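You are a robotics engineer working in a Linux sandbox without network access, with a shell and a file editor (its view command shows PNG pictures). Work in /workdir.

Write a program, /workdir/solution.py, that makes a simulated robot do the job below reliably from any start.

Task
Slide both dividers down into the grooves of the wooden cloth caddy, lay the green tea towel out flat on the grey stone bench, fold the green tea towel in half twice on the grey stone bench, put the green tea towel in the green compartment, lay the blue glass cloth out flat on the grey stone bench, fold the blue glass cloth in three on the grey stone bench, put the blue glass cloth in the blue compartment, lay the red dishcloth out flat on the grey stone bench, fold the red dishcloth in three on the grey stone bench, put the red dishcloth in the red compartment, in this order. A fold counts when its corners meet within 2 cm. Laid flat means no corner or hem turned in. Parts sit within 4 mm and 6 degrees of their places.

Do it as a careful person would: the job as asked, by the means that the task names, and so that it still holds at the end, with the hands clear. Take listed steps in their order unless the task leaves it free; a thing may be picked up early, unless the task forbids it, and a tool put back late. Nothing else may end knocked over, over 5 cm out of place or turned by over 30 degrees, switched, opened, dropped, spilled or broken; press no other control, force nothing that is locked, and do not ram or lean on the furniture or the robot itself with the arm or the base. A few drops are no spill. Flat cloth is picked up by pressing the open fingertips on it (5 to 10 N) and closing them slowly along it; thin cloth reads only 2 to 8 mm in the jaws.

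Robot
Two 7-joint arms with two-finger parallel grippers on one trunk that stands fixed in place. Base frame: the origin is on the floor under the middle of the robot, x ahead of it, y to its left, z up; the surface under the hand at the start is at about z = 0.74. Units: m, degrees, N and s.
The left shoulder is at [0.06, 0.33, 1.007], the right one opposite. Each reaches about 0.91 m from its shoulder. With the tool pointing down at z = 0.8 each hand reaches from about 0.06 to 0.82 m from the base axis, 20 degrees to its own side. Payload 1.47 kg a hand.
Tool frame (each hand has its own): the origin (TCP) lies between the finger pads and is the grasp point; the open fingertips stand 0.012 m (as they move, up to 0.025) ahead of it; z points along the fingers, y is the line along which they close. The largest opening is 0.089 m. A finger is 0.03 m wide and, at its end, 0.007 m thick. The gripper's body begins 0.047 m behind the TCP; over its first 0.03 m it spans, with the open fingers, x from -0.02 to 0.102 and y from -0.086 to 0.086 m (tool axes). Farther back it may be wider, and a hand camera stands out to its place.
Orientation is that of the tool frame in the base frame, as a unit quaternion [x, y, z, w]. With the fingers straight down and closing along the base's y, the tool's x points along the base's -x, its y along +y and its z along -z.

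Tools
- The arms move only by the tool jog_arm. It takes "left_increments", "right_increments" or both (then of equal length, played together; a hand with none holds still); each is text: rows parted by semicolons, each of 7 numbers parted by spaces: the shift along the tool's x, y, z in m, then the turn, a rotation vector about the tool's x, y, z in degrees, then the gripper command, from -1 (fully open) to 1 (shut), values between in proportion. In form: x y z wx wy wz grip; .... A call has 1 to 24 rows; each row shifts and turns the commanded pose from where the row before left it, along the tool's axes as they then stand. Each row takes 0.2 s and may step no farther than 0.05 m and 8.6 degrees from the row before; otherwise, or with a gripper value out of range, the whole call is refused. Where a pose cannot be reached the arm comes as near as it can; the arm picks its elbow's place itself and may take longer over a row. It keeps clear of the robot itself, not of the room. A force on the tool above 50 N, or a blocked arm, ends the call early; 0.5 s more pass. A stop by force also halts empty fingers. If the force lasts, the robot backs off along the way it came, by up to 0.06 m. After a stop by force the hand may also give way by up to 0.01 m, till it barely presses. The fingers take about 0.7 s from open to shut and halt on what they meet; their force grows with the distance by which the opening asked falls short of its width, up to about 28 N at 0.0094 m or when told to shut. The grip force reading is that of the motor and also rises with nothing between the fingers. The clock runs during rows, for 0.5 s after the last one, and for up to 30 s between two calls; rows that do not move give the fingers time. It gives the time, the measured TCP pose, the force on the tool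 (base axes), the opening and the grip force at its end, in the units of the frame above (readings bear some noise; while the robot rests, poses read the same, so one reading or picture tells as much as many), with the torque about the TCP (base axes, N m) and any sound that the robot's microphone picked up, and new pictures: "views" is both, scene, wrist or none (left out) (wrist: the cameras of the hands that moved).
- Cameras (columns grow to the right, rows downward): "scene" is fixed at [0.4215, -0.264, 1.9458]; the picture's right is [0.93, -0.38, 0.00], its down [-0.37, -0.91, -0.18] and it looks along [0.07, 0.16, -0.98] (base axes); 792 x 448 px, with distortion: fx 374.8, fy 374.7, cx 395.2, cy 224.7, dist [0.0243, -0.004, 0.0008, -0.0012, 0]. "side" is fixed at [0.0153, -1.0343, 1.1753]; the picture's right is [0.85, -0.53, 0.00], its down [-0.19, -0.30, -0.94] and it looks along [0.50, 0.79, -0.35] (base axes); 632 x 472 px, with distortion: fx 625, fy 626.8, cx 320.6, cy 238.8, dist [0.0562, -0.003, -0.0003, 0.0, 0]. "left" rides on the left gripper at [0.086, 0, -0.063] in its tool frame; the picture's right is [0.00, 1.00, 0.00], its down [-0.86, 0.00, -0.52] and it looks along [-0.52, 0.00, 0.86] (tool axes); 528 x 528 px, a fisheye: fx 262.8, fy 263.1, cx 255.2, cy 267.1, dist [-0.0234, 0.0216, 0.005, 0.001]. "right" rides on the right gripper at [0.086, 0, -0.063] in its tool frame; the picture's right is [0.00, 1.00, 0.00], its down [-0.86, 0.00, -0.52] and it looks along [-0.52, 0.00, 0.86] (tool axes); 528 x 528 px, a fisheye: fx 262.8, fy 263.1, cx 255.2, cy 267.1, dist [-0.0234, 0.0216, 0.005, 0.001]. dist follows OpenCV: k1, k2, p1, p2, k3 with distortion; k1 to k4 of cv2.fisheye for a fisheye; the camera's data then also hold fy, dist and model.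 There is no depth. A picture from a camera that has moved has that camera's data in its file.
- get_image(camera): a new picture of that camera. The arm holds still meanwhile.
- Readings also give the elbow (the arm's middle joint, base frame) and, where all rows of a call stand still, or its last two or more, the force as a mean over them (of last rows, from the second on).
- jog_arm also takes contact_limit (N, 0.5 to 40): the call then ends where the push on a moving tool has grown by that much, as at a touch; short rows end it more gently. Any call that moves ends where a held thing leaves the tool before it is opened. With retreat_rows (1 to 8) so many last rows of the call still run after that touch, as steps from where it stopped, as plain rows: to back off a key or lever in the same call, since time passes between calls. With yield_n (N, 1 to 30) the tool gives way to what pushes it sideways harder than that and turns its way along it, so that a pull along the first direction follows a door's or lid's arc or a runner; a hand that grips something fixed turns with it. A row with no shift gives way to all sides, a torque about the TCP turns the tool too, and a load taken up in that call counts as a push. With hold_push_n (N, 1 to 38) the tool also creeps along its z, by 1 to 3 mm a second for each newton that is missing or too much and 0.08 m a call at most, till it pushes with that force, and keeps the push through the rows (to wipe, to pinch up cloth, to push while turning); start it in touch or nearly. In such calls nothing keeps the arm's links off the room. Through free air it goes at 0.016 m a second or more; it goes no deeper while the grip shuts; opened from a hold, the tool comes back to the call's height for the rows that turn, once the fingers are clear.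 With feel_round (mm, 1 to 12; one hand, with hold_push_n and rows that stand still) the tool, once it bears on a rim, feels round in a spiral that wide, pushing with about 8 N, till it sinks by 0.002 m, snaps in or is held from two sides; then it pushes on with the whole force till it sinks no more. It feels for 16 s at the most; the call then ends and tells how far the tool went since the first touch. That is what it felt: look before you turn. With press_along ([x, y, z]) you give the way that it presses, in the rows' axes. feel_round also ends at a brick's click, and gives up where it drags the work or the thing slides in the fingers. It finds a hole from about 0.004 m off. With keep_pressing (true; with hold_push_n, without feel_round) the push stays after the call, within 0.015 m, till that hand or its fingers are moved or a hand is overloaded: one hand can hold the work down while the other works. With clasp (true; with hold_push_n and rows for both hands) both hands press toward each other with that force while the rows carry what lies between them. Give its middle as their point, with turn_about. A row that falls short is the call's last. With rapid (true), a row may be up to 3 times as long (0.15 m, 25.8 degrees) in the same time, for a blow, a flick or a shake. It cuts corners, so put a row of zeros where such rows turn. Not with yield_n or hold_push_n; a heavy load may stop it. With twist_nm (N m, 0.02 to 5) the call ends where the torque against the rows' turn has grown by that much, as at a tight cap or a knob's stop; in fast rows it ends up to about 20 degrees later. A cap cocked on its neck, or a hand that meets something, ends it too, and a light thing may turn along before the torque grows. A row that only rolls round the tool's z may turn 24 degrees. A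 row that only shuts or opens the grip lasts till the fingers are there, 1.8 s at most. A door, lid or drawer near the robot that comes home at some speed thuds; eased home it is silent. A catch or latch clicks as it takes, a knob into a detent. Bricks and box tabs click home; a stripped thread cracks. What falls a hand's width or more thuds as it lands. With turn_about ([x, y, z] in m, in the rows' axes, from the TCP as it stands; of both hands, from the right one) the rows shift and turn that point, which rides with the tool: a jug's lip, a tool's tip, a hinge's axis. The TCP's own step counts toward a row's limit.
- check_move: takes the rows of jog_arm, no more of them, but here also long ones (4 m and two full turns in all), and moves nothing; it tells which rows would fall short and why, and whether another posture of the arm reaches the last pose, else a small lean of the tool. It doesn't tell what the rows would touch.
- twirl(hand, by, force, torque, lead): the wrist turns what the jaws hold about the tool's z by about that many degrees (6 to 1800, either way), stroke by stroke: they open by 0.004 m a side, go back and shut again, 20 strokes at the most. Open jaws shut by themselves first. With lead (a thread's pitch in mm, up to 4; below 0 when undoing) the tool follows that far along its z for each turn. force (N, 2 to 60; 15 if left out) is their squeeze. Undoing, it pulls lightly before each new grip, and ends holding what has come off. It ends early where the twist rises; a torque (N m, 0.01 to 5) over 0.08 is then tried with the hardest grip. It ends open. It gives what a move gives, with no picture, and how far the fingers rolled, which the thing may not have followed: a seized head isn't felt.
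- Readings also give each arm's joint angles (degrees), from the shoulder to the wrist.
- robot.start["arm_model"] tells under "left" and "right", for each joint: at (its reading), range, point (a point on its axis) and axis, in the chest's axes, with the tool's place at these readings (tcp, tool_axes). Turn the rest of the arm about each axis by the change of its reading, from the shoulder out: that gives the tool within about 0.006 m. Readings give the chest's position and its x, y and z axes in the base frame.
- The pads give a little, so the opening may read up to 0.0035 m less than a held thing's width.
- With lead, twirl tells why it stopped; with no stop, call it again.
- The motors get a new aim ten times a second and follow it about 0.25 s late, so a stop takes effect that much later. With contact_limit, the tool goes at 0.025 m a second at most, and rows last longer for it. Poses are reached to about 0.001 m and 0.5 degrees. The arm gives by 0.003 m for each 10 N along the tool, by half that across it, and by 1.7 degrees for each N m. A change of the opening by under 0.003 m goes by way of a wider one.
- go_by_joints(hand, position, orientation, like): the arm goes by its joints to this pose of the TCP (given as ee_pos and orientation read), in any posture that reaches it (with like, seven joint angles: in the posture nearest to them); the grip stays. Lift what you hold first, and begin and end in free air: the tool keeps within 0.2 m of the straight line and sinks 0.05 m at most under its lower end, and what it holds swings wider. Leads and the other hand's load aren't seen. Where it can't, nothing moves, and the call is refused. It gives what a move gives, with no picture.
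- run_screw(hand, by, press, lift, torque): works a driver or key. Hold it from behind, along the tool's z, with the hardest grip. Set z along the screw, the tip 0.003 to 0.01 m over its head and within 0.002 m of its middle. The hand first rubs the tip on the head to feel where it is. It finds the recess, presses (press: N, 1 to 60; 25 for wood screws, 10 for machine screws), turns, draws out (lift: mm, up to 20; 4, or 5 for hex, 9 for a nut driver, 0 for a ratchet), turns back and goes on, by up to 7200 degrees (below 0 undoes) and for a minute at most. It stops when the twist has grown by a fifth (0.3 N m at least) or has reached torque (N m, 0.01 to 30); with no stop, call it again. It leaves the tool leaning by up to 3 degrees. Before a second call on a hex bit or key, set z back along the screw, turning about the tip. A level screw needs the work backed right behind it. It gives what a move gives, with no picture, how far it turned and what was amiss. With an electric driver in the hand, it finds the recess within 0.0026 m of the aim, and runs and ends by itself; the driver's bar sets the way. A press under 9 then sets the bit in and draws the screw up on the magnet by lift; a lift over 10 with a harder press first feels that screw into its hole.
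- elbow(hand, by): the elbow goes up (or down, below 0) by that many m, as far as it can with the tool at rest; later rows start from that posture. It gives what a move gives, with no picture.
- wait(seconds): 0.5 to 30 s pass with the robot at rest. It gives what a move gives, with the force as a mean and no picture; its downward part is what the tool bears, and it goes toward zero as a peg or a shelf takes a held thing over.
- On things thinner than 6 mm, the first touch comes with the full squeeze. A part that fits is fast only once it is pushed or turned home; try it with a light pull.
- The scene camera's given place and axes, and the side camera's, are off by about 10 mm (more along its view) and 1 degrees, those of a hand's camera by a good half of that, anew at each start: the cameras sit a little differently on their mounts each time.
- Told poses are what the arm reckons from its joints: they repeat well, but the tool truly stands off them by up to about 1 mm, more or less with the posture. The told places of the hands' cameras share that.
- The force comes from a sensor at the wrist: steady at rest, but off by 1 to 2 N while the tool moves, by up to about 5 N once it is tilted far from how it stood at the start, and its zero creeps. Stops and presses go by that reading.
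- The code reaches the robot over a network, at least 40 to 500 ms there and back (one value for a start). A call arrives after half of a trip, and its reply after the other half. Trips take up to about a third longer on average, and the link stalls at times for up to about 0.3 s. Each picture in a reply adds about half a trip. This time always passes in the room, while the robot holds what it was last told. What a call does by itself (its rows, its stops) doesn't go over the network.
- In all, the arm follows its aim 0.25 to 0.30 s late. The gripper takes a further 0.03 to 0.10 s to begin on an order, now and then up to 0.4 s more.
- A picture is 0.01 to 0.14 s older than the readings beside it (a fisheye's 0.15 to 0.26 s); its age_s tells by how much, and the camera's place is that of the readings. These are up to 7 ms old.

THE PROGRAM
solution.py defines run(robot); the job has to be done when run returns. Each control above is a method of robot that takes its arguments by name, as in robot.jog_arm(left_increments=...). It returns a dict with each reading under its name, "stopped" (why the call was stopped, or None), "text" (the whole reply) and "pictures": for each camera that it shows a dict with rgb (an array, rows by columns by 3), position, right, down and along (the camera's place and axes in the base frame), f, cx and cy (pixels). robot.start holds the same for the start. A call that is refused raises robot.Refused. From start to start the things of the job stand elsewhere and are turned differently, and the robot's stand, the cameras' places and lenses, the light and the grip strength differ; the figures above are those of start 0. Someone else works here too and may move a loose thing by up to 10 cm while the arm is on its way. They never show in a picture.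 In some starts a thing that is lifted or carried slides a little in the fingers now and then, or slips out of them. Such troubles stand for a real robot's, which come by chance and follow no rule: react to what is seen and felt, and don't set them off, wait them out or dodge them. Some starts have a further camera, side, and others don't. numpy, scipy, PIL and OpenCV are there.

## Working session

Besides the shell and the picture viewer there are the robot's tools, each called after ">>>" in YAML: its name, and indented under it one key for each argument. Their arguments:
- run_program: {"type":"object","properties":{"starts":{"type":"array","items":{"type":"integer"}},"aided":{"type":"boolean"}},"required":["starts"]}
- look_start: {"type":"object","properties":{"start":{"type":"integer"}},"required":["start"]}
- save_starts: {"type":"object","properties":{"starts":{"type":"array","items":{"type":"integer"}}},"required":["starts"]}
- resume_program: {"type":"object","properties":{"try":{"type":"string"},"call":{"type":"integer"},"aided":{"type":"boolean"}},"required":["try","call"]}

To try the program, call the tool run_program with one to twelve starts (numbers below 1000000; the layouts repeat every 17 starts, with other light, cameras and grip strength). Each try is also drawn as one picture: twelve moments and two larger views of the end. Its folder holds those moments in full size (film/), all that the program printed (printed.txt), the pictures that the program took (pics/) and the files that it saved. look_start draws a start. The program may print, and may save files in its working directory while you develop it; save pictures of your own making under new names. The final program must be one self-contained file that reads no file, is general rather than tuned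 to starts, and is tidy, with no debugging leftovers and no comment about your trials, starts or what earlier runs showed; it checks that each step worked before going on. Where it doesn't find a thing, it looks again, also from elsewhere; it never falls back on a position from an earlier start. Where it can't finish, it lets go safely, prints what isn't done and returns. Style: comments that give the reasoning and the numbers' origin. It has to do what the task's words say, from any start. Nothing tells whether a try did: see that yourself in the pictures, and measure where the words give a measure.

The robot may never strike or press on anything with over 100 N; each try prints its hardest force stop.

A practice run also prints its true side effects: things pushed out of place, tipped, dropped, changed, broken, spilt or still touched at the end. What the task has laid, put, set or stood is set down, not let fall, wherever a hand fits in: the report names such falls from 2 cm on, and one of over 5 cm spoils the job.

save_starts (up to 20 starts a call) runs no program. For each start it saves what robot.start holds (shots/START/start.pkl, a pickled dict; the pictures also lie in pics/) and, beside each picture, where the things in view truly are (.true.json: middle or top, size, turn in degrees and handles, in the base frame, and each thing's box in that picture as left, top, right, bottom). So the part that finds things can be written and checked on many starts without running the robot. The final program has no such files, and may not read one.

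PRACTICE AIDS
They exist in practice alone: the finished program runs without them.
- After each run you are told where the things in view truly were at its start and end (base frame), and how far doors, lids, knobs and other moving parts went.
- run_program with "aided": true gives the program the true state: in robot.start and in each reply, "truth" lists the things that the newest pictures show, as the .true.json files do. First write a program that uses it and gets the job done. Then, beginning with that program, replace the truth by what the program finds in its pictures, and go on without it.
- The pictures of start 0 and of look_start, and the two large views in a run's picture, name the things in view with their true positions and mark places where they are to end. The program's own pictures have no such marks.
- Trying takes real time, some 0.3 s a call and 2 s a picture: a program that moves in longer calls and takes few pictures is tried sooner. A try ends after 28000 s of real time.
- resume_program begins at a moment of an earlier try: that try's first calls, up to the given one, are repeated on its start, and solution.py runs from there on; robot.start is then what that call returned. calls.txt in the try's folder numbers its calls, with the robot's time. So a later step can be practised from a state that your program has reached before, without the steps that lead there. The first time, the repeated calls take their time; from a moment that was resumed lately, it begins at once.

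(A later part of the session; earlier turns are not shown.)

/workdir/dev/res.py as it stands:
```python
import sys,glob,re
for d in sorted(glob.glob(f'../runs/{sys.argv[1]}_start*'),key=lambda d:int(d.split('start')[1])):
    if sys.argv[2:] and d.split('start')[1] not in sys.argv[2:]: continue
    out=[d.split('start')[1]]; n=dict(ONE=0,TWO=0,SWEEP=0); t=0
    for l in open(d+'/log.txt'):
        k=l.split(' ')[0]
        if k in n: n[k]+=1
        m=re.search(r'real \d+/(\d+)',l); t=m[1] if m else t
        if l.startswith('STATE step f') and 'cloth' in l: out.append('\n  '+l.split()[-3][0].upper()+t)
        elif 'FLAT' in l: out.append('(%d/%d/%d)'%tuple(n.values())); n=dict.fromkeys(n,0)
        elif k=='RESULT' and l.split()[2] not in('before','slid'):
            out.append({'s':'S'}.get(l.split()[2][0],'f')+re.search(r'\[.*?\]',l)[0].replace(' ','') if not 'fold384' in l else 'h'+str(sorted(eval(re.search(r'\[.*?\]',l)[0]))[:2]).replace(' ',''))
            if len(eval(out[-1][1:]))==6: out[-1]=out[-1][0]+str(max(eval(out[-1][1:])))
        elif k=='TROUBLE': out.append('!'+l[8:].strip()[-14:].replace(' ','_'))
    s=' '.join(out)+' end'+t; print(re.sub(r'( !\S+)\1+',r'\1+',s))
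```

```bash
cd /workdir/dev; cat build.py; cat rlib.py; cat x10.py; python3 res.py 036
```

```text
import sys,glob,re,os
os.chdir('/workdir/dev')
src="\n\n".join(open(f).read() for f in sorted(glob.glob('src/*.py')))
if '--final' in sys.argv:
    src="\n".join(l for l in src.split("\n") if not l.rstrip().endswith('#DEV'))
else:
    src=src.replace("def run(robot)","def main(robot)")+open('devlog.py').read()+open('lay.py').read()
    open('lib.py','w').write(src)
    if '--lib' in sys.argv: sys.exit()
    for f in sys.argv[1:]: src+="\n"+open(f).read()
compile(src,'solution.py','exec')
open('/workdir/solution.py','w').write(src)
CASES={}
def begin(robot):
    t=min(CASES,key=lambda t:abs(t-robot.start["time_s"])); colour,caddy,bench,mounts=CASES[t]
    w=DEV.work=Hands(robot); w.caddy=Frame(*caddy); w.front,w.back,w.left_wall=bench; w.mount.update({k:np.array(v) for k,v in mounts.items()}); w.seated=list(GROOVES)
    DEV.log("bench",*bench); DEV.log("fit caddy",np.array(caddy))
    DEV.focus=colour; c=Folder(w,colour,-0.6); c.place=np.array([w.front+0.25,w.lane_middle(0.3)]); return w,c
CASES[367.4]=("blue",[0.5464, -0.2586, 265.2558],[0.234, 0.786, 0.536],{'left': [0.00293, 0.00135, 0.00439, -0.02614, -0.40778, 0.66667], 'right': [-0.00063, -0.00364, -0.0098, -0.08679, -0.09006, -0.36682], 'scene': [0.0, 0.0, 0.0, 0.0, 0.0, 0.0]})
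CASES[376.8]=("green",[0.5295, -0.2241, 72.5755],[0.231, 0.786, 0.536],{'left': [0.01033, 0.0012, -0.00262, -0.37983, 0.18892, 0.00921], 'right': [0.00099, -0.00374, -0.00829, -0.10202, 0.07344, -0.22426], 'scene': [0.0, 0.0, 0.0, 0.0, 0.0, 0.0]})
def main(robot):
    w,c=begin(robot); w.travel({"left":w.aside("left",[0,-0.1])}); w.measure_front(); DEV.log("bench",w.front,w.back,w.left_wall)
    o=c.see()
    if c.colour=="green": o=c.fold(o)
    c.stow(o)
93 !of_the_fingers !er_its_grooves !of_the_fingers+ !to_its_grooves !of_the_fingers+ !to_its_grooves !of_the_fingers+ !to_its_grooves !of_the_fingers+ !to_its_grooves !of_the_fingers+ !to_its_grooves !of_the_fingers+ !to_its_grooves !of_the_fingers+ !to_its_grooves !of_the_fingers+ !to_its_grooves !of_the_fingers+ !to_its_grooves !of_the_fingers+ !to_its_grooves end3014
94 !of_the_fingers 
  G254 (4/12/18) h[12,25] f32 S28 
  B2772 !_for_that_move+ end5212
95 !of_the_fingers 
  G242 !e_measured_one !atch_the_cloth !_for_that_move+ !d_not_lie_flat !_for_that_move+ !e_measured_one !_for_that_move+ (3/6/20) h[8,9] f18 S16 
  B2710 (1/3/0) f[66,82,14,12] S[70,81,8,28] 
  R3442 (1/1/0) f[67,69,10,7] S[57,70,9,3] end3855
96 
  G163 (3/2/8) h[14,16] f24 S23 
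  B1332 (1/3/4) f[68,103,16,8] S[32,95,7,3] 
  R2056 !e_measured_one (2/4/2) f[74,75,4,3] S[88,72,-3,-5] end2991
97 
  G211 (4/14/29) h[29,33] f38 S39 
  B3397 (1/2/1) f[75,69,9,6] S[70,59,-3,4] 
  R3916 !_for_that_move (1/5/2) f[96,60,-3,25] S[13,54,33,-9] end4752
98 
  G208 (2/2/0) !slide_it_there (0/0/0) !slide_it_there (0/0/0) !slide_it_there (0/0/0) !slide_it_there (0/0/0) !slide_it_there (0/0/0) !slide_it_there (0/0/0) !slide_it_there (0/0/0) !slide_it_there (0/0/0) !slide_it_there (0/0/0) !slide_it_there end750
99 !er_its_grooves !e_measured_one !er_its_grooves 
  G436 (2/2/2) h[9,14] f14 S12 
  B1337 (1/3/7) f[59,65,14,5] S[46,63,10,13] 
  R2237 !_for_that_move+ (1/8/24) f[78,69,4,-1] S[81,81,14,5] end4009
100 !of_the_fingers 
  G230 (3/2/6) h[7,21] f37 S19 
  B1240 (1/3/4) f[49,77,9,7] S[52,78,2,-2] 
  R2101 (1/2/4) f[96,105,5,1] S[87,105,0,-10] end2705
101 
  G180 (3/6/11) !_for_that_move (0/0/0) !_for_that_move (0/0/0) !_for_that_move (0/0/0) !_for_that_move (0/0/0) !_for_that_move (0/0/0) !_for_that_move (0/0/0) !_for_that_move (0/0/0) !_for_that_move (0/0/0) !_for_that_move (0/0/0) !_for_that_move end1519
102 
  G223 (3/2/5) h[15,17] f17 S22 
  B1306 (1/1/1) f[112,91,8,6] S[123,79,-112,3] 
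  R1772 !of_the_fingers !_for_that_move+ (4/8/31) f[70,80,30,21] !me_out_crooked (0/2/3) f[63,70,8,0] S[81,71,13,-7] end4563
103 
  G241 (3/2/9) h[14,35] f38 S39 
  B1263 !_for_that_move+ (1/5/14) f[95,65,12,9] S[47,76,18,7] 
  R2701 (1/6/5) f[75,68,5,-7] S[85,62,-7,-1] end3824
104 
  G197 (2/2/0) h[11,15] f14 S10 
  B1028 (3/3/9) f[67,75,27,21] S[60,79,17,22] 
  R2156 (1/3/2) f[65,75,6,7] S[58,69,12,13] end2858
```

```bash
cd /workdir/dev; nproc; cat src/e_work.py; cat dry.sh; for s in 94 95 97 99 101 102 103; do echo == $s $(grep -m1 '^bench' ../runs/036_start$s/log.txt); grep -n -B6 '^TROUBLE there' ../runs/036_start$s/log.txt | grep 'NO ROOM' | awk '{$1="";print}' | uniq | head -5 | cut -c1-200; done
```

```text
2
# ---------------------------------------------------------------- the workplace

class Workplace(Arms):
    """The arms together with what is known of the room: bench, walls, caddy and camera mounts."""

    def __init__(self, robot):
        super().__init__(robot)
        self.mount = {camera: np.zeros(6) for camera in (*HANDS, "scene")}
        self.caddy = self.tray = None
        self.front, self.back, self.left_wall = -np.inf, np.inf, np.inf
        self.seated = []  # the grooves that hold a divider

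    def room_around(self, points):
        x, y, z = points.T
        room = np.min([self.back - x, self.left_wall - y, z - np.where(x < self.front, BASE_PLATE_Z, BENCH_Z)], axis=0)
        return np.minimum(room, self.from_caddy(points)) if self.caddy else room

    def from_caddy(self, points):
        beyond = np.column_stack([np.abs(self.caddy.to_own(points)) - CADDY_HALF, points[:, 2] - CADDY_RIM])
        return np.linalg.norm(np.maximum(beyond, 0), axis=1)

    def free_floor(self, xy, z=BENCH_Z):
        """How far each plan position is from the caddy's walls and dividers, the bench's edge and, low down, the tray."""
        uv = self.caddy.to_own(xy)
        beyond = (np.abs(uv) - CADDY_HALF).max(axis=1)
        free = np.where(beyond > 0, beyond, np.minimum(-beyond - CADDY_WALL, np.abs(uv[:, 1:] - self.seated).min(axis=1, initial=1)))
        if self.tray and z < BENCH_Z + 0.02:
            free = np.minimum(free, (np.abs(self.tray.to_own(xy)) - TRAY_HALF).max(axis=1))
        return np.minimum(free, xy[:, 0] - self.front + 0.02)

    def picture(self, camera):
        # A fisheye's picture is up to 0.26 s older than its told place, so the hand rests that long.
        time.sleep(0.25)
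        return balanced(self.robot.get_image(camera=camera)["pictures"][camera])

    def look(self, camera):
        return View(self.picture(camera), self.mount[camera])

    def viewpoint(self, hand, xy, height, yaw):
        """A pose that shows xy on the bench in the middle of the picture's free part. That lies about
        8 degrees ahead of the plumb line of the camera, which sits 0.086 m behind the fingers."""
        ahead = 0.086 - 0.14 * (height + 0.063)
        return self.within_reach(hand, Pose(at(xy + ahead * heading(yaw), BENCH_Z + height), yaw, gap=FULL_GAP))

    def rest(self, hand):
        """Out of the other hand's way, with the camera turned outward."""
        return Pose([0.40, 0.30 * SIDE[hand], 1.05], 180 + 80 * SIDE[hand], gap=self.asked_gap[hand])

    def rise(self, hand, z):
        pose = self.pose(hand)
        if pose.p[2] < z - 0.01:
            self.go(hand, self.within_reach(hand, pose.but(p=at(pose.p, z))))

    def survey(self):
        """Find the caddy, and use it as a target to measure how both hand cameras really sit."""
        self.swing("right", self.rest("right"))
        bench_pictures = []
        for pose in (Pose([0.52, 0.2, 1.06], 90), Pose([0.5, 0.34, 1.06], 90, lean=(0, 20))):
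            self.swing("left", pose)
            bench_pictures.append(self.picture("left"))
        for _ in range(4):
            if self.calibrate_right():
                break
        else:
            raise Trouble("the caddy was not found")
        for _ in range(3):
            if self.calibrate_left():
                break
        self.front, self.back, self.left_wall = bench_limits(*(View(p, self.mount["left"]) for p in bench_pictures))
        self.measure_front()
        DEV.log("bench", self.front, self.back, self.left_wall)  #DEV

    def measure_front(self):
        """A finger has to pass close by the bench's edge, so that is looked at from straight above."""
        self.swing("right", Pose([self.front, -0.03, BENCH_Z + 0.14], 270, gap=FULL_GAP))
        grid = Grid((self.front - 0.03, -0.03), (self.front + 0.025, 0.09), BENCH_Z, 0.001)
        brightness = np.median(self.look("right").sample(grid.points).min(axis=-1), axis=1)
        self.front = float(grid.xy[ndimage.gaussian_filter1d(brightness, 1.5, order=1).argmax(), 0, 0])
        self.swing("right", self.rest("right"))

    def calibrate_right(self):
        self.swing("right", self.rest("right"))
        caddy = spot_caddy(self.look("right")) or spot_caddy(self.look("scene"))
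        if caddy is None:
            return False
        # Turning the hand tells the camera's offset from the caddy's place, and shifting it tells
        # the camera's turn from the caddy's.
        pictures = []
        for turn, offset, height in ((-90, (0.05, 0.07), 0.27), (0, (-0.10, 0.0), 0.2), (90, (0.03, -0.08), 0.15)):
            target = caddy.centre + offset
            self.swing("right", self.viewpoint("right", target, height, self.middle_yaw("right", target) + turn))
            pictures.append(self.picture("right"))
        spotted = [spot_caddy(View(p), caddy) for p in pictures]
        if None in spotted:
            return False
        # A first guess: the place at which the caddy shows is its own, less the camera's offset.
        effect = np.vstack([np.hstack([np.eye(2), -View(p).axes[:2, :2]]) for p in pictures])
        shown = np.concatenate([s.centre for s in spotted])
        guess = np.linalg.lstsq(effect, shown, rcond=None)[0]
        if np.abs(effect @ guess - shown).max() > 0.015:
            return False  # it was moved between two pictures
        fit = fit_caddy(pictures, Frame(*guess[:2], spotted[1].yaw), np.r_[0.7 * guess[2:], np.zeros(4)], ("caddy", "mount"))
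        if fit:
            self.caddy, self.mount["right"] = fit
        return bool(fit)

    def calibrate_left(self):
        self.swing("right", self.viewpoint("right", self.caddy.centre * [0.85, 1] - [0, 0.17], 0.25, 100))
        pictures = []
        for yaw, offset, height in ((265, (-0.04, 0.16), 0.27), (180, (-0.08, 0.15), 0.2)):
            self.swing("left", self.viewpoint("left", self.caddy.centre + offset, height, yaw))
            pictures.append(self.picture("left"))
        self.swing("left", self.rest("left"))
        self.go("right", self.viewpoint("right", self.caddy.centre, 0.25, 100))
        before = self.caddy
        if not self.see_caddy(self.picture("right")) or self.caddy.apart(before) > 0.003:
            return False
        fit = fit_caddy(pictures, self.caddy, np.zeros(6), ("mount",))
        if fit:
            self.mount["left"] = fit[1]
        return bool(fit)

    def see_caddy(self, picture):
        """Check the caddy's place in a picture of the right hand, and follow it if it was moved."""
        rough = spot_caddy(View(picture, self.mount["right"]), self.caddy)
        fit = rough and fit_caddy([picture], rough, self.mount["right"], ("caddy",), walls=self.seated)
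        if fit:
            self.caddy = fit[0]
        elif rough and rough.apart(self.caddy) > 0.012:
            self.caddy = rough
        return bool(fit)
#!/bin/bash
# dry.sh layouts...   (uses a copy of the full dev build)
python3 build.py --lib; cp lib.py /tmp/drysol.py; for L in "$@"; do echo $L; done | OMP_NUM_THREADS=1 xargs -P2 -I{} sh -c 'python3 fake2.py {} >/dev/null'
for L in "$@"; do echo "== $L stowed $(grep -c 'RESULT stowed' /tmp/fk$L/log.txt)"; grep -E "TROUBLE|Error|NO ROOM|SWEEP none" /tmp/fk$L/log.txt | grep -v AssertionError | cut -c1-150 | sort | uniq -c | sort -rn | head -4; done
== 94 bench 0.27600000000000013 0.8400000000000006 0.5900000000000006
 ROOM 2 6 -0.013 {'r': (array([0.3294, 0.1585, 0.7684]), 138, array([0., 0.]))}
 ROOM 7 11 -0.013 {'r': (array([0.3294, 0.1585, 0.7684]), 138, array([0., 0.]))}
 ROOM 8 12 -0.013 {'r': (array([0.3294, 0.1585, 0.7684]), 138, array([0., 0.]))}
 ROOM 12 16 -0.013 {'r': (array([0.3294, 0.1585, 0.7684]), 138, array([0., 0.]))}
 ROOM 17 21 -0.013 {'r': (array([0.3294, 0.1585, 0.7684]), 138, array([0., 0.]))}
== 95 bench 0.22500000000000012 0.7830000000000006 0.5870000000000006
 ROOM 1 6 -0.017 {'l': (array([0.735 , 0.2449, 0.7711]), 47, array([7., 7.]))}
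 ROOM 22 28 -0.031 {'l': (array([0.3686, 0.1722, 0.7732]), 144, array([ 16., -12.])), 'r': (array([0.4878, 0.2099, 0.7705]), 256, array([0., 0.]))}
 ROOM 20 28 -0.002 {'l': (array([0.3686, 0.1722, 0.7732]), 144, array([ 16., -12.])), 'r': (array([0.4878, 0.2099, 0.7705]), 256, array([0., 0.]))}
 ROOM 25 32 -0.004 {'l': (array([0.3686, 0.1722, 0.7732]), 144, array([ 16., -12.])), 'r': (array([0.4878, 0.2099, 0.7705]), 256, array([0., 0.]))}
 ROOM 31 36 -0.017 {'l': (array([0.3686, 0.1722, 0.7732]), 144, array([ 16., -12.])), 'r': (array([0.4878, 0.2099, 0.7705]), 256, array([0., 0.]))}
== 97 bench 0.22700000000000012 0.7920000000000006 0.5360000000000006
 ROOM 2 10 -0.025 {'l': (array([0.7089, 0.0844, 1.0124]), 108, array([ -2., -39.])), 'r': (array([0.6952, 0.0011, 1.0122]), 221, array([ 32., -24.]))}
== 99 bench 0.22500000000000012 0.7860000000000006 0.5330000000000006
 ROOM 1 5 -0.002 {'r': (array([ 0.55 , -0.1166, 0.768 ]), 184, array([ 0., -0.]))}
 ROOM 1 5 -0.009 {'l': (array([0.5452, 0.1596, 0.7694]), 174, array([0., 0.]))}
== 101 bench 0.22500000000000012 0.7800000000000006 0.5390000000000006
 ROOM 11 15 -0.009 {'l': (array([0.643 , 0.2145, 0.7663]), 185, array([0., 0.])), 'r': (array([0.3751, 0.1932, 0.7663]), 185, array([0., 0.]))}
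 ROOM 14 18 -0.009 {'l': (array([0.643 , 0.2145, 0.7663]), 185, array([0., 0.])), 'r': (array([0.3751, 0.1932, 0.7663]), 185, array([0., 0.]))}
 ROOM 16 20 -0.009 {'l': (array([0.643 , 0.2145, 0.7663]), 185, array([0., 0.])), 'r': (array([0.3751, 0.1932, 0.7663]), 185, array([0., 0.]))}
 ROOM 21 25 -0.009 {'l': (array([0.643 , 0.2145, 0.7663]), 185, array([0., 0.])), 'r': (array([0.3751, 0.1932, 0.7663]), 185, array([0., 0.]))}
 ROOM 27 31 -0.009 {'l': (array([0.643 , 0.2145, 0.7663]), 185, array([0., 0.])), 'r': (array([0.3751, 0.1932, 0.7663]), 185, array([0., 0.]))}
== 102 bench 0.27500000000000013 0.8400000000000006 0.5330000000000006
 ROOM 4 5 -0.001 {'l': (array([0.7825, 0.2567, 0.7724]), 115, array([ 9., -18.]))}
 ROOM 4 5 -0.018 {'l': (array([0.7797, 0.2517, 0.7702]), 115, array([ 4., -9.]))}
 ROOM 4 5 -0.007 {'l': (array([0.7814, 0.2568, 0.7699]), 298, array([ 5., -9.]))}
 ROOM 4 5 -0.005 {'l': (array([0.7625, 0.2572, 0.7701]), 281, array([ 2., -10.]))}
 ROOM 3 4 -0.017 {'l': (array([0.6477, 0.0708, 0.7701]), 211, array([-9., -5.]))}
== 103 bench 0.3240000000000002 0.8850000000000007 0.5360000000000006
 ROOM 2 6 -0.013 {'r': (array([0.3823, 0.0106, 0.7684]), 210, array([0., 0.]))}
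 ROOM 7 11 -0.013 {'r': (array([0.3823, 0.0106, 0.7684]), 210, array([0., 0.]))}
 ROOM 8 12 -0.013 {'r': (array([0.3823, 0.0106, 0.7684]), 210, array([0., 0.]))}
 ROOM 12 16 -0.013 {'r': (array([0.3823, 0.0106, 0.7684]), 210, array([0., 0.]))}
 ROOM 17 21 -0.013 {'r': (array([0.3823, 0.0106, 0.7684]), 210, array([0., 0.]))}
```

```bash
cd /workdir/dev; ls *.py; cat dry.py | head -120
```

```text
b58.py
b60.py
base0.py
build.py
crop.py
devlog.py
e1.py
e2.py
e3.py
e4.py
e5.py
e6.py
e7.py
e8.py
ed.py
fake.py
fake2.py
fg.py
flatset.py
fz.py
gath.py
kin0.py
lay.py
lg.py
lib.py
m3.py
mk.py
mont.py
mont2.py
p0.py
p1.py
pat.py
pitch.py
res.py
rlib.py
t.py
tipdata.py
tools.py
trk.py
two.py
x1.py
x10.py
x11.py
x12.py
x13.py
x2.py
x3.py
x4.py
x5.py
x6.py
x7.py
x8.py
x9.py
xlib.pycat: dry.py: No such file or directory
```

```bash
cd /workdir/dev; cat fake2.py; cat mk.py; cat ed.py; python3 fg.py 036 | cut -c1-220; grep -n -A12 -m1 "NO ROOM 1 6 -0.017" ../runs/036_start95/log.txt | cut -c1-200 | head -5; grep 'NO ROOM' ../runs/036_start95/log.txt | cut -d'{' -f2 | uniq -c | cut -c1-160
```

```text
"""dry run with made-up cloth shapes: python3 fake2.py LAYOUT"""
import sys,os,types,time,numpy as np,cv2
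from fake import Fake
import tools
L=int(sys.argv[1]); T=tools.truth(L); g=lambda t:list(t.get('centre') or t.get('middle') or t.get('top'))[:2]
os.makedirs(f'/tmp/fk{L}',exist_ok=True); os.chdir(f'/tmp/fk{L}'); time.sleep=lambda t:0
M=types.ModuleType('m'); exec(compile(open('/tmp/drysol.py').read(),'/tmp/drysol.py','exec'),M.__dict__)
WALL=dict(zip(range(17),[.544,.544,.544,.544,.594,.594,.494,.544,.544,.544,.544,.494,.494,.594,.494,.494,.544]))
def survey(w):
    c=T['wooden cloth caddy'][0]; w.caddy=M.Frame(*g(c),c[[x for x in c if 'turn' in x or 'yaw' in x][0]]); f=g(T['grey stone bench'][0])[0]-.282
    for h in M.HANDS: w.swing(h,w.rest(h))
    w.front,w.back,w.left_wall=f+.003,f+.554,WALL[L]-.008
M.Workplace.survey=survey
class V:
    def __init__(s,poly,col): s.poly,s.col,s.position=np.array(poly),col,np.array([.5,.2,1.1])
    def sees(s,p): return np.ones(p.shape[:-1],bool)
    def sample(s,p):
        im=np.full(p.shape,120,np.uint8); cv2.fillPoly(im,[np.round((s.poly-p[0,0,:2])*1000).astype(np.int32)[:,::-1].copy()],s.col); return im.astype(np.float32)
def rect(c,a,b,yaw): return M.Frame(*c,yaw).to_base(M.CORNERS*[a/2,b/2])
rng=np.random.default_rng(int(sys.argv[2]) if len(sys.argv)>2 else 0)
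def see(c):
    w=c.work
    if c.place is None: c.place=np.array([.5,.3])
    w.look_down(c.place); fr=sys._getframe(1); caller=fr.f_code.co_name; v=fr.f_locals
    c.k=getattr(c,'k',-1)+1 if caller in('lay_flat','park','sweep_out') else 0
    if caller in('lay_flat','park','sweep_out'):
        if c.k==0: P=np.array(g([v for k,v in T.items() if k.startswith(c.colour) and 'comp' not in k][0][0]))+[[-.06,-.07],[.05,-.03],[.06,.03],[0,.06],[-.05,.03]]
        elif c.k==1: P=c.place+np.array([[-.14,-.08],[0,-.11],[.14,.07],[-.08,.07]])
        else:
            P=rect(c.place,c.short,c.long,rng.uniform(-15,15) if c.k<4 else rng.uniform(-50,50))
            if c.k<4: P=np.roll(P,rng.integers(4),axis=0); P=np.vstack([P[0]+.03*M.unit(P[3]-P[0]),P[0]+.03*M.unit(P[1]-P[0]),P[1:]])
    elif caller=='push': P=rect(c.place,v['length'],v['width'],v['frame'].yaw+v['turn'])
    else: P=rect(c.place,v['length'],v['width'],rng.uniform(-3,3)+90*(v['length']>.2))
    o=M.Outline(V(P,{'red':(160,50,50),'green':(50,130,60),'blue':(50,70,160)}[c.colour]),c.colour,np.array(P),lambda g:True); c.place=o.centre; return o
def clear_lane(w,c,others):
    w.lane_views()
    if not hasattr(c,'k'): [o.park() for o in others]
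    else: c.fetch(); c.k=0
M.clear_lane=clear_lane; M.find_cloth=lambda *a,**k:None
def inc(c):
    c.work.look_right(c.work.caddy.to_base([0,M.COMPARTMENTS[c.colour][0]]),.27); return rng.uniform(-.5,.5,size=(400,2))*([.19,.13] if c.colour=='green' else [.24,.08])+[0,M.COMPARTMENTS[c.colour][0]]
M.Cloth.in_compartment=inc
M.Dividers.set_both=lambda s:None
M.Dev.stowed=lambda s,c,x:s.log("RESULT stowed",s.picks)
M.Dev.snaps=False; M.Hands.overhang=lambda *a:.025
M.Cloth.see=see
M.Dev.cloth=lambda s,c:{'own_corners':[[.3,0,.74],[.55,0,.74],[.55,.3,.74],[.3,.3,.74]],'lies_open':0}
F=Fake(9,34+L%9); F.start=tools.start(L); F.r.update({k:v for k,v in F.start.items() if k!='pictures'}); F.r['text']=''; F.n=200
M.run(F)
# mk.py RUN_DIR colour call : prints an entry for the resume table
import sys,pickle,glob,re,numpy as np
d='/workdir/runs/'+sys.argv[1]; L=open(d+'/log.txt').read(); n=int(sys.argv[3]); L=L[:L.index(f"#{n} ")+200]
bench=[round(float(v),4) for v in re.search(r"bench (.*)",L)[1].split()]
caddy=[float(v) for v in re.findall(r"fit caddy \[(.*?)\]",L)[-1].split()[:3]]
m=pickle.load(open(sorted(glob.glob(d+'/p*.pkl'))[-1],'rb'))['mount']
t=float(open(d+'/calls.txt').read().split("\n")[n-1].split()[1])
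print(f'''CASES[{t}]=("{sys.argv[2]}",{caddy},{bench},{ {k:np.round(v,5).tolist() for k,v in m.items()} })''')
def sub(f,a,b):
    s=open('src/'+f).read(); assert a in s,(f,a); open('src/'+f,'w').write(s.replace(a,b))
def cut(f,a,b,new):
    s=open('src/'+f).read(); i=s.index(a); j=s.index(b,i) if b else len(s); open('src/'+f,'w').write(s[:i]+new+s[j:])
94 o17+5 near[261,262]far[388,388]dy0 g2.8 | u[1,-8,-17] v[-8,2,-4] z27[4,6] o13+8 g8.0 | u[-5,1,2] v[-10,-5,-17] z22
95 o11+10 near[206,206]far[395,388]dy0 g2.7 | u[-4,-7,-9] v[-6,-9,-1] z15[1,5] o9+13 g10.8 | u[-1,1,-8] v[0,-1,4] z13
96 o15+6 near[307,307]far[386,393]dy-1 g12.3 | u[6,-17,0] v[4,7,-1] z10[1,1] o7+14 g4.4 | u[0,-22,-2] v[2,5,0] z7
97 o3+18 o22+1 near[224,200]far[384,363]dy4 g2.8 | u[-17,-1,-27] v[4,-6,15] z22[7,6] o6+15 g4.0 | u[-10,8,-27] v[-21,-16,2] z16
99 o10+12 near[207,208]far[388,384]dy0 g2.9 | u[-4,-4,-7] v[13,7,4] z7[0,2] o9+13 g8.1 | u[1,2,-7] v[-3,6,1] z10
100 o10+11 near[308,310]far[389,384]dy24 g2.7 | u[-2,-6,-7] v[-24,-36,-29] z11[6,5] o11+10 g8.0 | u[2,9,-2] v[-3,-13,-15] z12
102 o5+17 o24+-1 near[253,257]far[387,387]dy-3 g2.7 | u[5,0,4] v[-6,-1,9] z14[7,8] o15+7 g5.7 | u[8,7,8] v[0,12,18] z12
103 o9+13 near[313,296]far[396,382]dy18 g2.7 | u[-12,4,-17] v[5,-29,-1] z10[9,4] o2+21 o27+-3 g3.6 | u[12,3,24] v[3,-36,-4] z12
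104 o5+17 o23+0 near[210,205]far[392,384]dy4 g2.7 | u[-3,-3,-5] v[-3,-7,1] z13[5,6] o9+12 g6.1 | u[0,4,5] v[3,4,6] z7
433:NO ROOM 1 6 -0.017 {'l': (array([0.735 , 0.2449, 0.7711]), 47, array([7., 7.]))}
434-TROUBLE there is no room for that move
435-#180 jog_arm {'left_increments': 21, 'right_increments': 21} real 7/854 sim 468.6
436-      l [0.5049, 0.1818, 0.9475] F [0.5, -0.6, 0.2] T [0.09, 0.08, 0.03] gap 0.0609 0.1 elb [0.11 0.31 1.3 ] [  8   0  12 121  -4  58  32]
437-      r [0.4376, -0.1145, 0.9013] F [-0.1, 0.7, -0.5] T [-0.09, 0.03, -0.02] gap 0.0339 0.1 elb [ 0.1  -0.31  1.3 ] [ 33  -1  -4 129   4  53 -17]
      1 'l': (array([0.735 , 0.2449, 0.7711]), 47, array([7., 7.]))}
      5 'l': (array([0.3686, 0.1722, 0.7732]), 144, array([ 16., -12.])), 'r': (array([0.4878, 0.2099, 0.7705]), 256, array([0., 0.]))}
      5 'l': (array([0.3686, 0.1728, 0.7732]), 144, array([ 16., -12.])), 'r': (array([0.4883, 0.2108, 0.7705]), 256, array([0., 0.]))}
      2 'l': (array([0.3688, 0.1721, 0.7732]), 144, array([ 16., -12.])), 'r': (array([0.4886, 0.2106, 0.7705]), 256, array([0., 0.]))}
      1 'l': (array([ 0.3185, -0.0404,  0.7726]), 145, array([ 16., -12.]))}
     80 'l': (array([0.5315, 0.0751, 1.05  ]), 270, array([0., 0.])), 'r': (array([ 0.42  , -0.3112,  0.98  ]), 170, array([0., 0.]))}
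      1 'l': (array([0.37  , 0.1698, 0.9   ]), 145, array([ 16., -12.]))}
      3 'l': (array([0.505 , 0.0215, 1.12  ]), 270, array([0., 0.])), 'r': (array([ 0.42  , -0.3745,  0.98  ]), 170, array([0., 0.]))}
      5 'l': (array([0.3695, 0.1713, 0.7732]), 168, array([20., -4.])), 'r': (array([0.4875, 0.2123, 0.7705]), 258, array([0., 0.]))}
      5 'l': (array([0.3689, 0.1705, 0.7732]), 144, array([ 16., -12.])), 'r': (array([0.4875, 0.2099, 0.7705]), 256, array([0., 0.]))}
      5 'l': (array([0.369 , 0.1709, 0.7732]), 167, array([19., -4.])), 'r': (array([0.4883, 0.2108, 0.7705]), 257, array([0., 0.]))}
      5 'l': (array([0.3693, 0.1705, 0.7732]), 168, array([20., -4.])), 'r': (array([0.4873, 0.2117, 0.7705]), 258, array([0., 0.]))}
      2 'l': (array([0.3695, 0.1712, 0.7732]), 144, array([ 16., -12.])), 'r': (array([0.4886, 0.2099, 0.7705]), 256, array([0., 0.]))}
      1 'l': (array([ 0.3217, -0.0399,  0.7712]), 144, array([ 16., -12.]))}
      2 'l': (array([0.532 , 0.0742, 1.05  ]), 270, array([0., 0.])), 'r': (array([ 0.42 , -0.312,  0.98 ]), 170, array([0., 0.]))}
      5 'l': (array([0.3693, 0.1714, 0.7732]), 167, array([19., -4.])), 'r': (array([0.4877, 0.2107, 0.7705]), 257, array([0., 0.]))}
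      2 'l': (array([0.3687, 0.1703, 0.7732]), 145, array([ 16., -11.])), 'r': (array([0.4867, 0.2099, 0.7705]), 257, array([0., 0.]))}
      1 'l': (array([ 0.3251, -0.04  ,  0.7714]), 145, array([ 17., -11.]))}
```

```bash
cd /workdir/dev; cat src/f_dividers.py
```

```text
# ---------------------------------------------------------------- setting the dividers

class Dividers:
    """Moves the dividers from their tray into the grooves, with the right hand."""

    GRIP = DIVIDER_HEIGHT - 0.006  # the TCP over the divider's foot; the pads then cover 31 of its 45 mm
    OPENING = 0.03  # the neighbour in the tray stands 44 mm away

    def __init__(self, work):
        self.work = work
        self.spare = Frame(work.front + 0.22, -0.86, 0)  # free bench, on which one is stood to be gripped anew
        self.tried = []  # the spots at which a fallen one has been reached for

    def set_next(self):
        w = self.work
        groove = next(v for v in GROOVES if v not in w.seated)
        try:
            self.take(*self.find())
            self.insert(groove)
        except Trouble as trouble:  #DEV
            DEV.log("TROUBLE", trouble); w.holds("right") and self.stand_aside()  #DEV
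        except Trouble:
            if w.holds("right"):
                self.stand_aside()
        self.inspect()

    def set_both(self):
        for _ in range(9):
            if len(self.work.seated) == len(GROOVES):
                return
            self.set_next()
        raise Trouble("a divider would not go into its grooves")

    def yaw_for(self, frame):
        w = self.work
        return min(w.yaws("right", frame.centre, frame.yaw), key=lambda y: abs(y + 20 - w.middle_yaw("right", frame.centre)))

    def find_tray(self):
        w = self.work
        tray = w.tray
        for _ in range(6):
            if tray is None:
                w.swing("right", Pose([0.45, -0.55, 1.08], 160))
                tray = spot_tray(w.look("right"), w.caddy) or spot_tray(w.look("scene"), w.caddy)
                continue
            w.swing("right", w.viewpoint("right", tray.centre, 0.27, self.yaw_for(tray)))
            view = w.look("right")
            tray, aimed = spot_tray(view, w.caddy, tray), tray
            if tray and tray.apart(aimed, 180) < 0.03:
                w.tray = tray
                return view
        raise Trouble("the tray with the dividers was not found")

    def find(self):
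        """The next divider, standing upright, and the height of its top. One that has gone astray comes first."""
        w = self.work
        view = self.find_tray()
        slots = [Frame(*w.tray.to_base([0, v]), w.tray.yaw) for v in (-0.022, 0.022)]
        found = [d for d in (fit_divider(view, slot, DIVIDER_TOP) for slot in slots) if d]
        if len(found) + len(w.seated) < len(GROOVES):
            upright = found + [Frame(*w.caddy.to_base([0, v]), w.caddy.yaw) for v in w.seated]
            stray = self.standing_aside() or self.retrieve(upright)
            if stray:
                return stray, BENCH_Z + DIVIDER_HEIGHT
        if not found:
            raise Trouble("no divider was found")
        return min(found, key=lambda d: norm(d.centre - w.caddy.centre)), DIVIDER_TOP

    def standing_aside(self):
        w = self.work
        w.go("right", w.viewpoint("right", self.spare.centre, 0.25, self.yaw_for(self.spare)))
        return fit_divider(w.look("right"), self.spare, BENCH_Z + DIVIDER_HEIGHT)

    def take(self, divider, top):
        w = self.work
        yaw = self.yaw_for(divider)
        w.go("right", w.viewpoint("right", divider.centre, 0.25, yaw))
        divider = fit_divider(w.look("right"), divider, top)
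        if divider is None:
            raise Trouble("the divider has been moved")
        grip = Pose(at(divider.centre, top - DIVIDER_HEIGHT + self.GRIP), yaw + wrap(divider.yaw - yaw, 180), gap=self.OPENING)
        w.go("right", grip.shifted(UP * 0.04))
        if w.go("right", grip, contact_limit=4):
            w.go("right", grip.shifted(UP * 0.1))
            raise Trouble("the fingers met something on their way round the divider")
        w.set_gap({"right": 0.0})
        w.go("right", Pose(at(grip.p, CADDY_RIM + self.GRIP + 0.014), grip.yaw), speed=0.08)
        w.check_hold(["right"])

    def insert(self, groove):
        """The grooves are 1.5 mm wider than the divider. Its foot feels for them in growing circles."""
        w = self.work
        mouth = CADDY_RIM + self.GRIP
        for _ in range(4):
            caddy = w.caddy
            place = Frame(*caddy.to_base([0, groove]), caddy.yaw)
            yaw = min(w.yaws("right", place.centre, place.yaw), key=lambda y: abs(y - w.pose("right").yaw))
            DEV.fumble(w, Pose(at(place.centre, mouth + 0.014), yaw))  #DEV
            w.go("right", Pose(at(place.centre, mouth + 0.014), yaw), speed=0.15)
            w.check_hold(["right"])
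            w.see_caddy(w.picture("right"))
            if w.caddy.apart(caddy) < 0.005:
                break
        place = Frame(*w.caddy.to_base([0, groove]), w.caddy.yaw)
        aim = Pose(at(place.centre, mouth + 0.002), yaw + wrap(place.yaw - yaw, 180))
        if w.go("right", aim, contact_limit=5):
            raise Trouble("the divider has slid in the fingers")
        w.go("right", aim)
        for radius in (0, 0.0015, 0.0025, 0.0035, 0.0045, 0.0045, 0.0045):
            z = w.pose("right").p[2]
            ring = [aim.but(p=at(place.to_base(radius * heading(a)), z)) for a in range(0, 361, 45)]
            w.go("right", *ring[:9 if radius else 3], aim.but(p=at(place.centre, z)), hold_push_n=2)
            # An end that still rides on a rib tilts the hand with 0.3 N m.
            depth, tilting = mouth - w.pose("right").p[2], abs(np.dot(w.read["right_wrist_torque"][:2], place.v))
            DEV.log("depth", radius, round(depth, 4), "off", place.to_own(w.pose("right").p), "tilt torque", round(tilting, 2))  #DEV
            if depth > (0.012 if tilting < 0.1 else 0.024):
                break
        else:
            raise Trouble("the divider does not enter its grooves")
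        w.go("right", w.pose("right").but(p=at(w.pose("right").p, mouth - DIVIDER_HEIGHT - 0.008)), contact_limit=6)
        DEV.log("depth end", mouth - w.pose("right").p[2])  #DEV
        if w.pose("right").p[2] > mouth - DIVIDER_HEIGHT + 0.011:  # it may have slid that far in the fingers
            raise Trouble("the divider is stuck")
        w.set_gap({"right": self.OPENING})

    def stand_aside(self, station=0.0):
        """Press the divider on the bench, which levels it, and let go. station: the TCP along it, from its middle."""
        w = self.work
        w.rise("right", CADDY_RIM + 0.1)
        over = Pose(at(self.spare.to_base([-station, 0]), CADDY_RIM + 0.1), 180)
        w.go("right", over, over.but(p=at(over.p, BENCH_Z + 0.08)), speed=0.15)
        w.go("right", over.but(p=at(over.p, BENCH_Z + 0.02)), contact_limit=8)
        w.set_gap({"right": min(w.gap("right") + 0.02, FULL_GAP)})
        w.rise("right", CADDY_RIM + 0.07)

    def retrieve(self, upright):
        """Look for a divider that has fallen, and stand it on the bench."""
        w = self.work
        bounds = (w.front - 0.02, -1.1), (w.back, w.lane_right() + 0.08)
        spots = (w.caddy.centre + w.tray.centre) / 2, w.caddy.centre, self.spare.centre + [0, 0.1]
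        ends = next((e for e in (spot_board(w.look_right(xy, 0.36), *bounds, upright) for xy in spots) if e is not None), None)
        if ends is None:
            return None
        frame, views = Frame(*ends.mean(axis=0)[:2], bearing(ends[1] - ends[0])), []
        for side in (-0.06, 0.06):
            w.swing("right", w.viewpoint("right", frame.to_base([0, side]), 0.28, self.yaw_for(frame)))
            views.append(w.look("right"))
        ends = [spot_board(view, frame.centre - 0.25, frame.centre + 0.25, upright) for view in views]
        if any(pair is None for pair in ends):
            return None
        middle, axis = locate_board(views, ends)
        DEV.log("BOARD", middle, axis, [t.get("centre") or t.get("middle") for t in DEV.truth.get("caddy divider", [])])  #DEV
        if not BENCH_Z - 0.01 < middle[2] < CADDY_RIM + 0.06:
            return None
        yaw = self.yaw_for(Frame(*middle[:2], bearing(axis)))
        axis = axis * np.sign(axis[:2] @ heading(yaw))

        def room(station):
            spot = middle + station * axis
            free = w.free_floor(spot[:2] + np.outer([-0.038, 0.038], heading(yaw + 90)), spot[2]).min()
            return min(free, 0.02) - 0.1 * abs(station) - 0.03 * sum(norm(spot - other) < 0.03 for other in self.tried)

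        station = max(np.linspace(-0.05, 0.05, 11), key=room)
        tip = middle + station * axis
        self.tried.append(tip)
        grip = tip_pose(at(tip, max(tip[2] - 0.02, BENCH_Z)), yaw, np.degrees(np.arcsin(axis[2])) * heading(yaw)).but(gap=0.068)
        w.go("right", grip.shifted(UP * 0.07))
        if w.go("right", grip, contact_limit=4):
            w.go("right", w.pose("right").shifted(UP * 0.004))  # the fingers grow that much longer as they close
        w.set_gap({"right": 0.0})
        w.go("right", w.pose("right").shifted(UP * 0.13), speed=0.08)
        DEV.log("BOARD gap", w.gap("right"), station)  #DEV
        w.check_hold(["right"])
        self.stand_aside(self.turn_upright(station) if w.gap("right") > DIVIDER_HEIGHT - 0.004 else station)
        return self.standing_aside()

    def turn_upright(self, station):
        """The right hand holds a divider flat, by its edges. The left takes it over by its faces, with both
        hands tilted 45 degrees toward each other, and hands it back upright. Gives the new station."""
        w = self.work
        middle = np.array([0.44, -0.06, BENCH_Z + 0.16])

        def hold(along, yaw, tilt, depth, gap):
            tip = middle + at(along * heading(yaw), 0) + depth * tool_axes(yaw, (0, tilt))[:, 2]
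            return tip_pose(tip, yaw, (0, tilt)).but(gap=gap)

        w.swing("right", hold(station, 180, 45, 0.015, 0.0))
        w.travel({"left": Pose([0.48, 0.2, 1.0], 200, gap=0.05)})
        w.swing("left", hold(-0.12, 180, -45, -0.06, 0.05))
        w.go("left", hold(-0.12, 180, -45, 0.008, 0.05), contact_limit=5)
        w.set_gap({"left": 0.0})
        DEV.log("BOARD left", w.gap("left"), w.force("left")); DEV.snap("left", "over")  #DEV
        if w.holds("left"):
            w.set_gap({"right": 0.075})
            w.go("right", hold(station, 180, 45, -0.07, 0.075), hold(-0.14, 90, 10, -0.07, 0.05))
            w.go("left", hold(-0.12, 270, 0, 0.008, 0.0))
            station = -0.04
            w.go("right", hold(station, 90, 0, -0.04, 0.05), hold(station, 90, 0, 0.008, 0.05))
            w.set_gap({"right": 0.0})
            DEV.log("BOARD right", w.gap("right"), w.force("right"))  #DEV
        w.set_gap({"left": 0.05})
        w.go("left", w.pose("left").shifted(-0.07 * w.pose("left").axes[:, 2] + [0, 0.03, 0]))
        w.swing("left", Pose([0.48, 0.3, 1.03], 260))
        return station

    def inspect(self):
        """See from above which grooves hold a divider that is level with the rim."""
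        w = self.work
        w.rise("right", CADDY_RIM + 0.07)
        yaw = min(w.yaws("right", w.caddy.centre, w.caddy.yaw), key=lambda y: abs(y - w.pose("right").yaw))
        w.go("right", w.viewpoint("right", w.caddy.to_base([0, np.mean(GROOVES)]), 0.26, yaw))
        picture = w.picture("right")
        w.see_caddy(picture)
        w.seated = []
        for groove in GROOVES:
            place = Frame(*w.caddy.to_base([0, groove]), w.caddy.yaw)
            divider = fit_divider(View(picture, w.mount["right"]), place, CADDY_RIM)
            DEV.log("seated?", divider and place.to_own(divider.centre))  #DEV
            if divider and abs(place.to_own(divider.centre)[1]) < 0.003:
                w.seated.append(groove)
```

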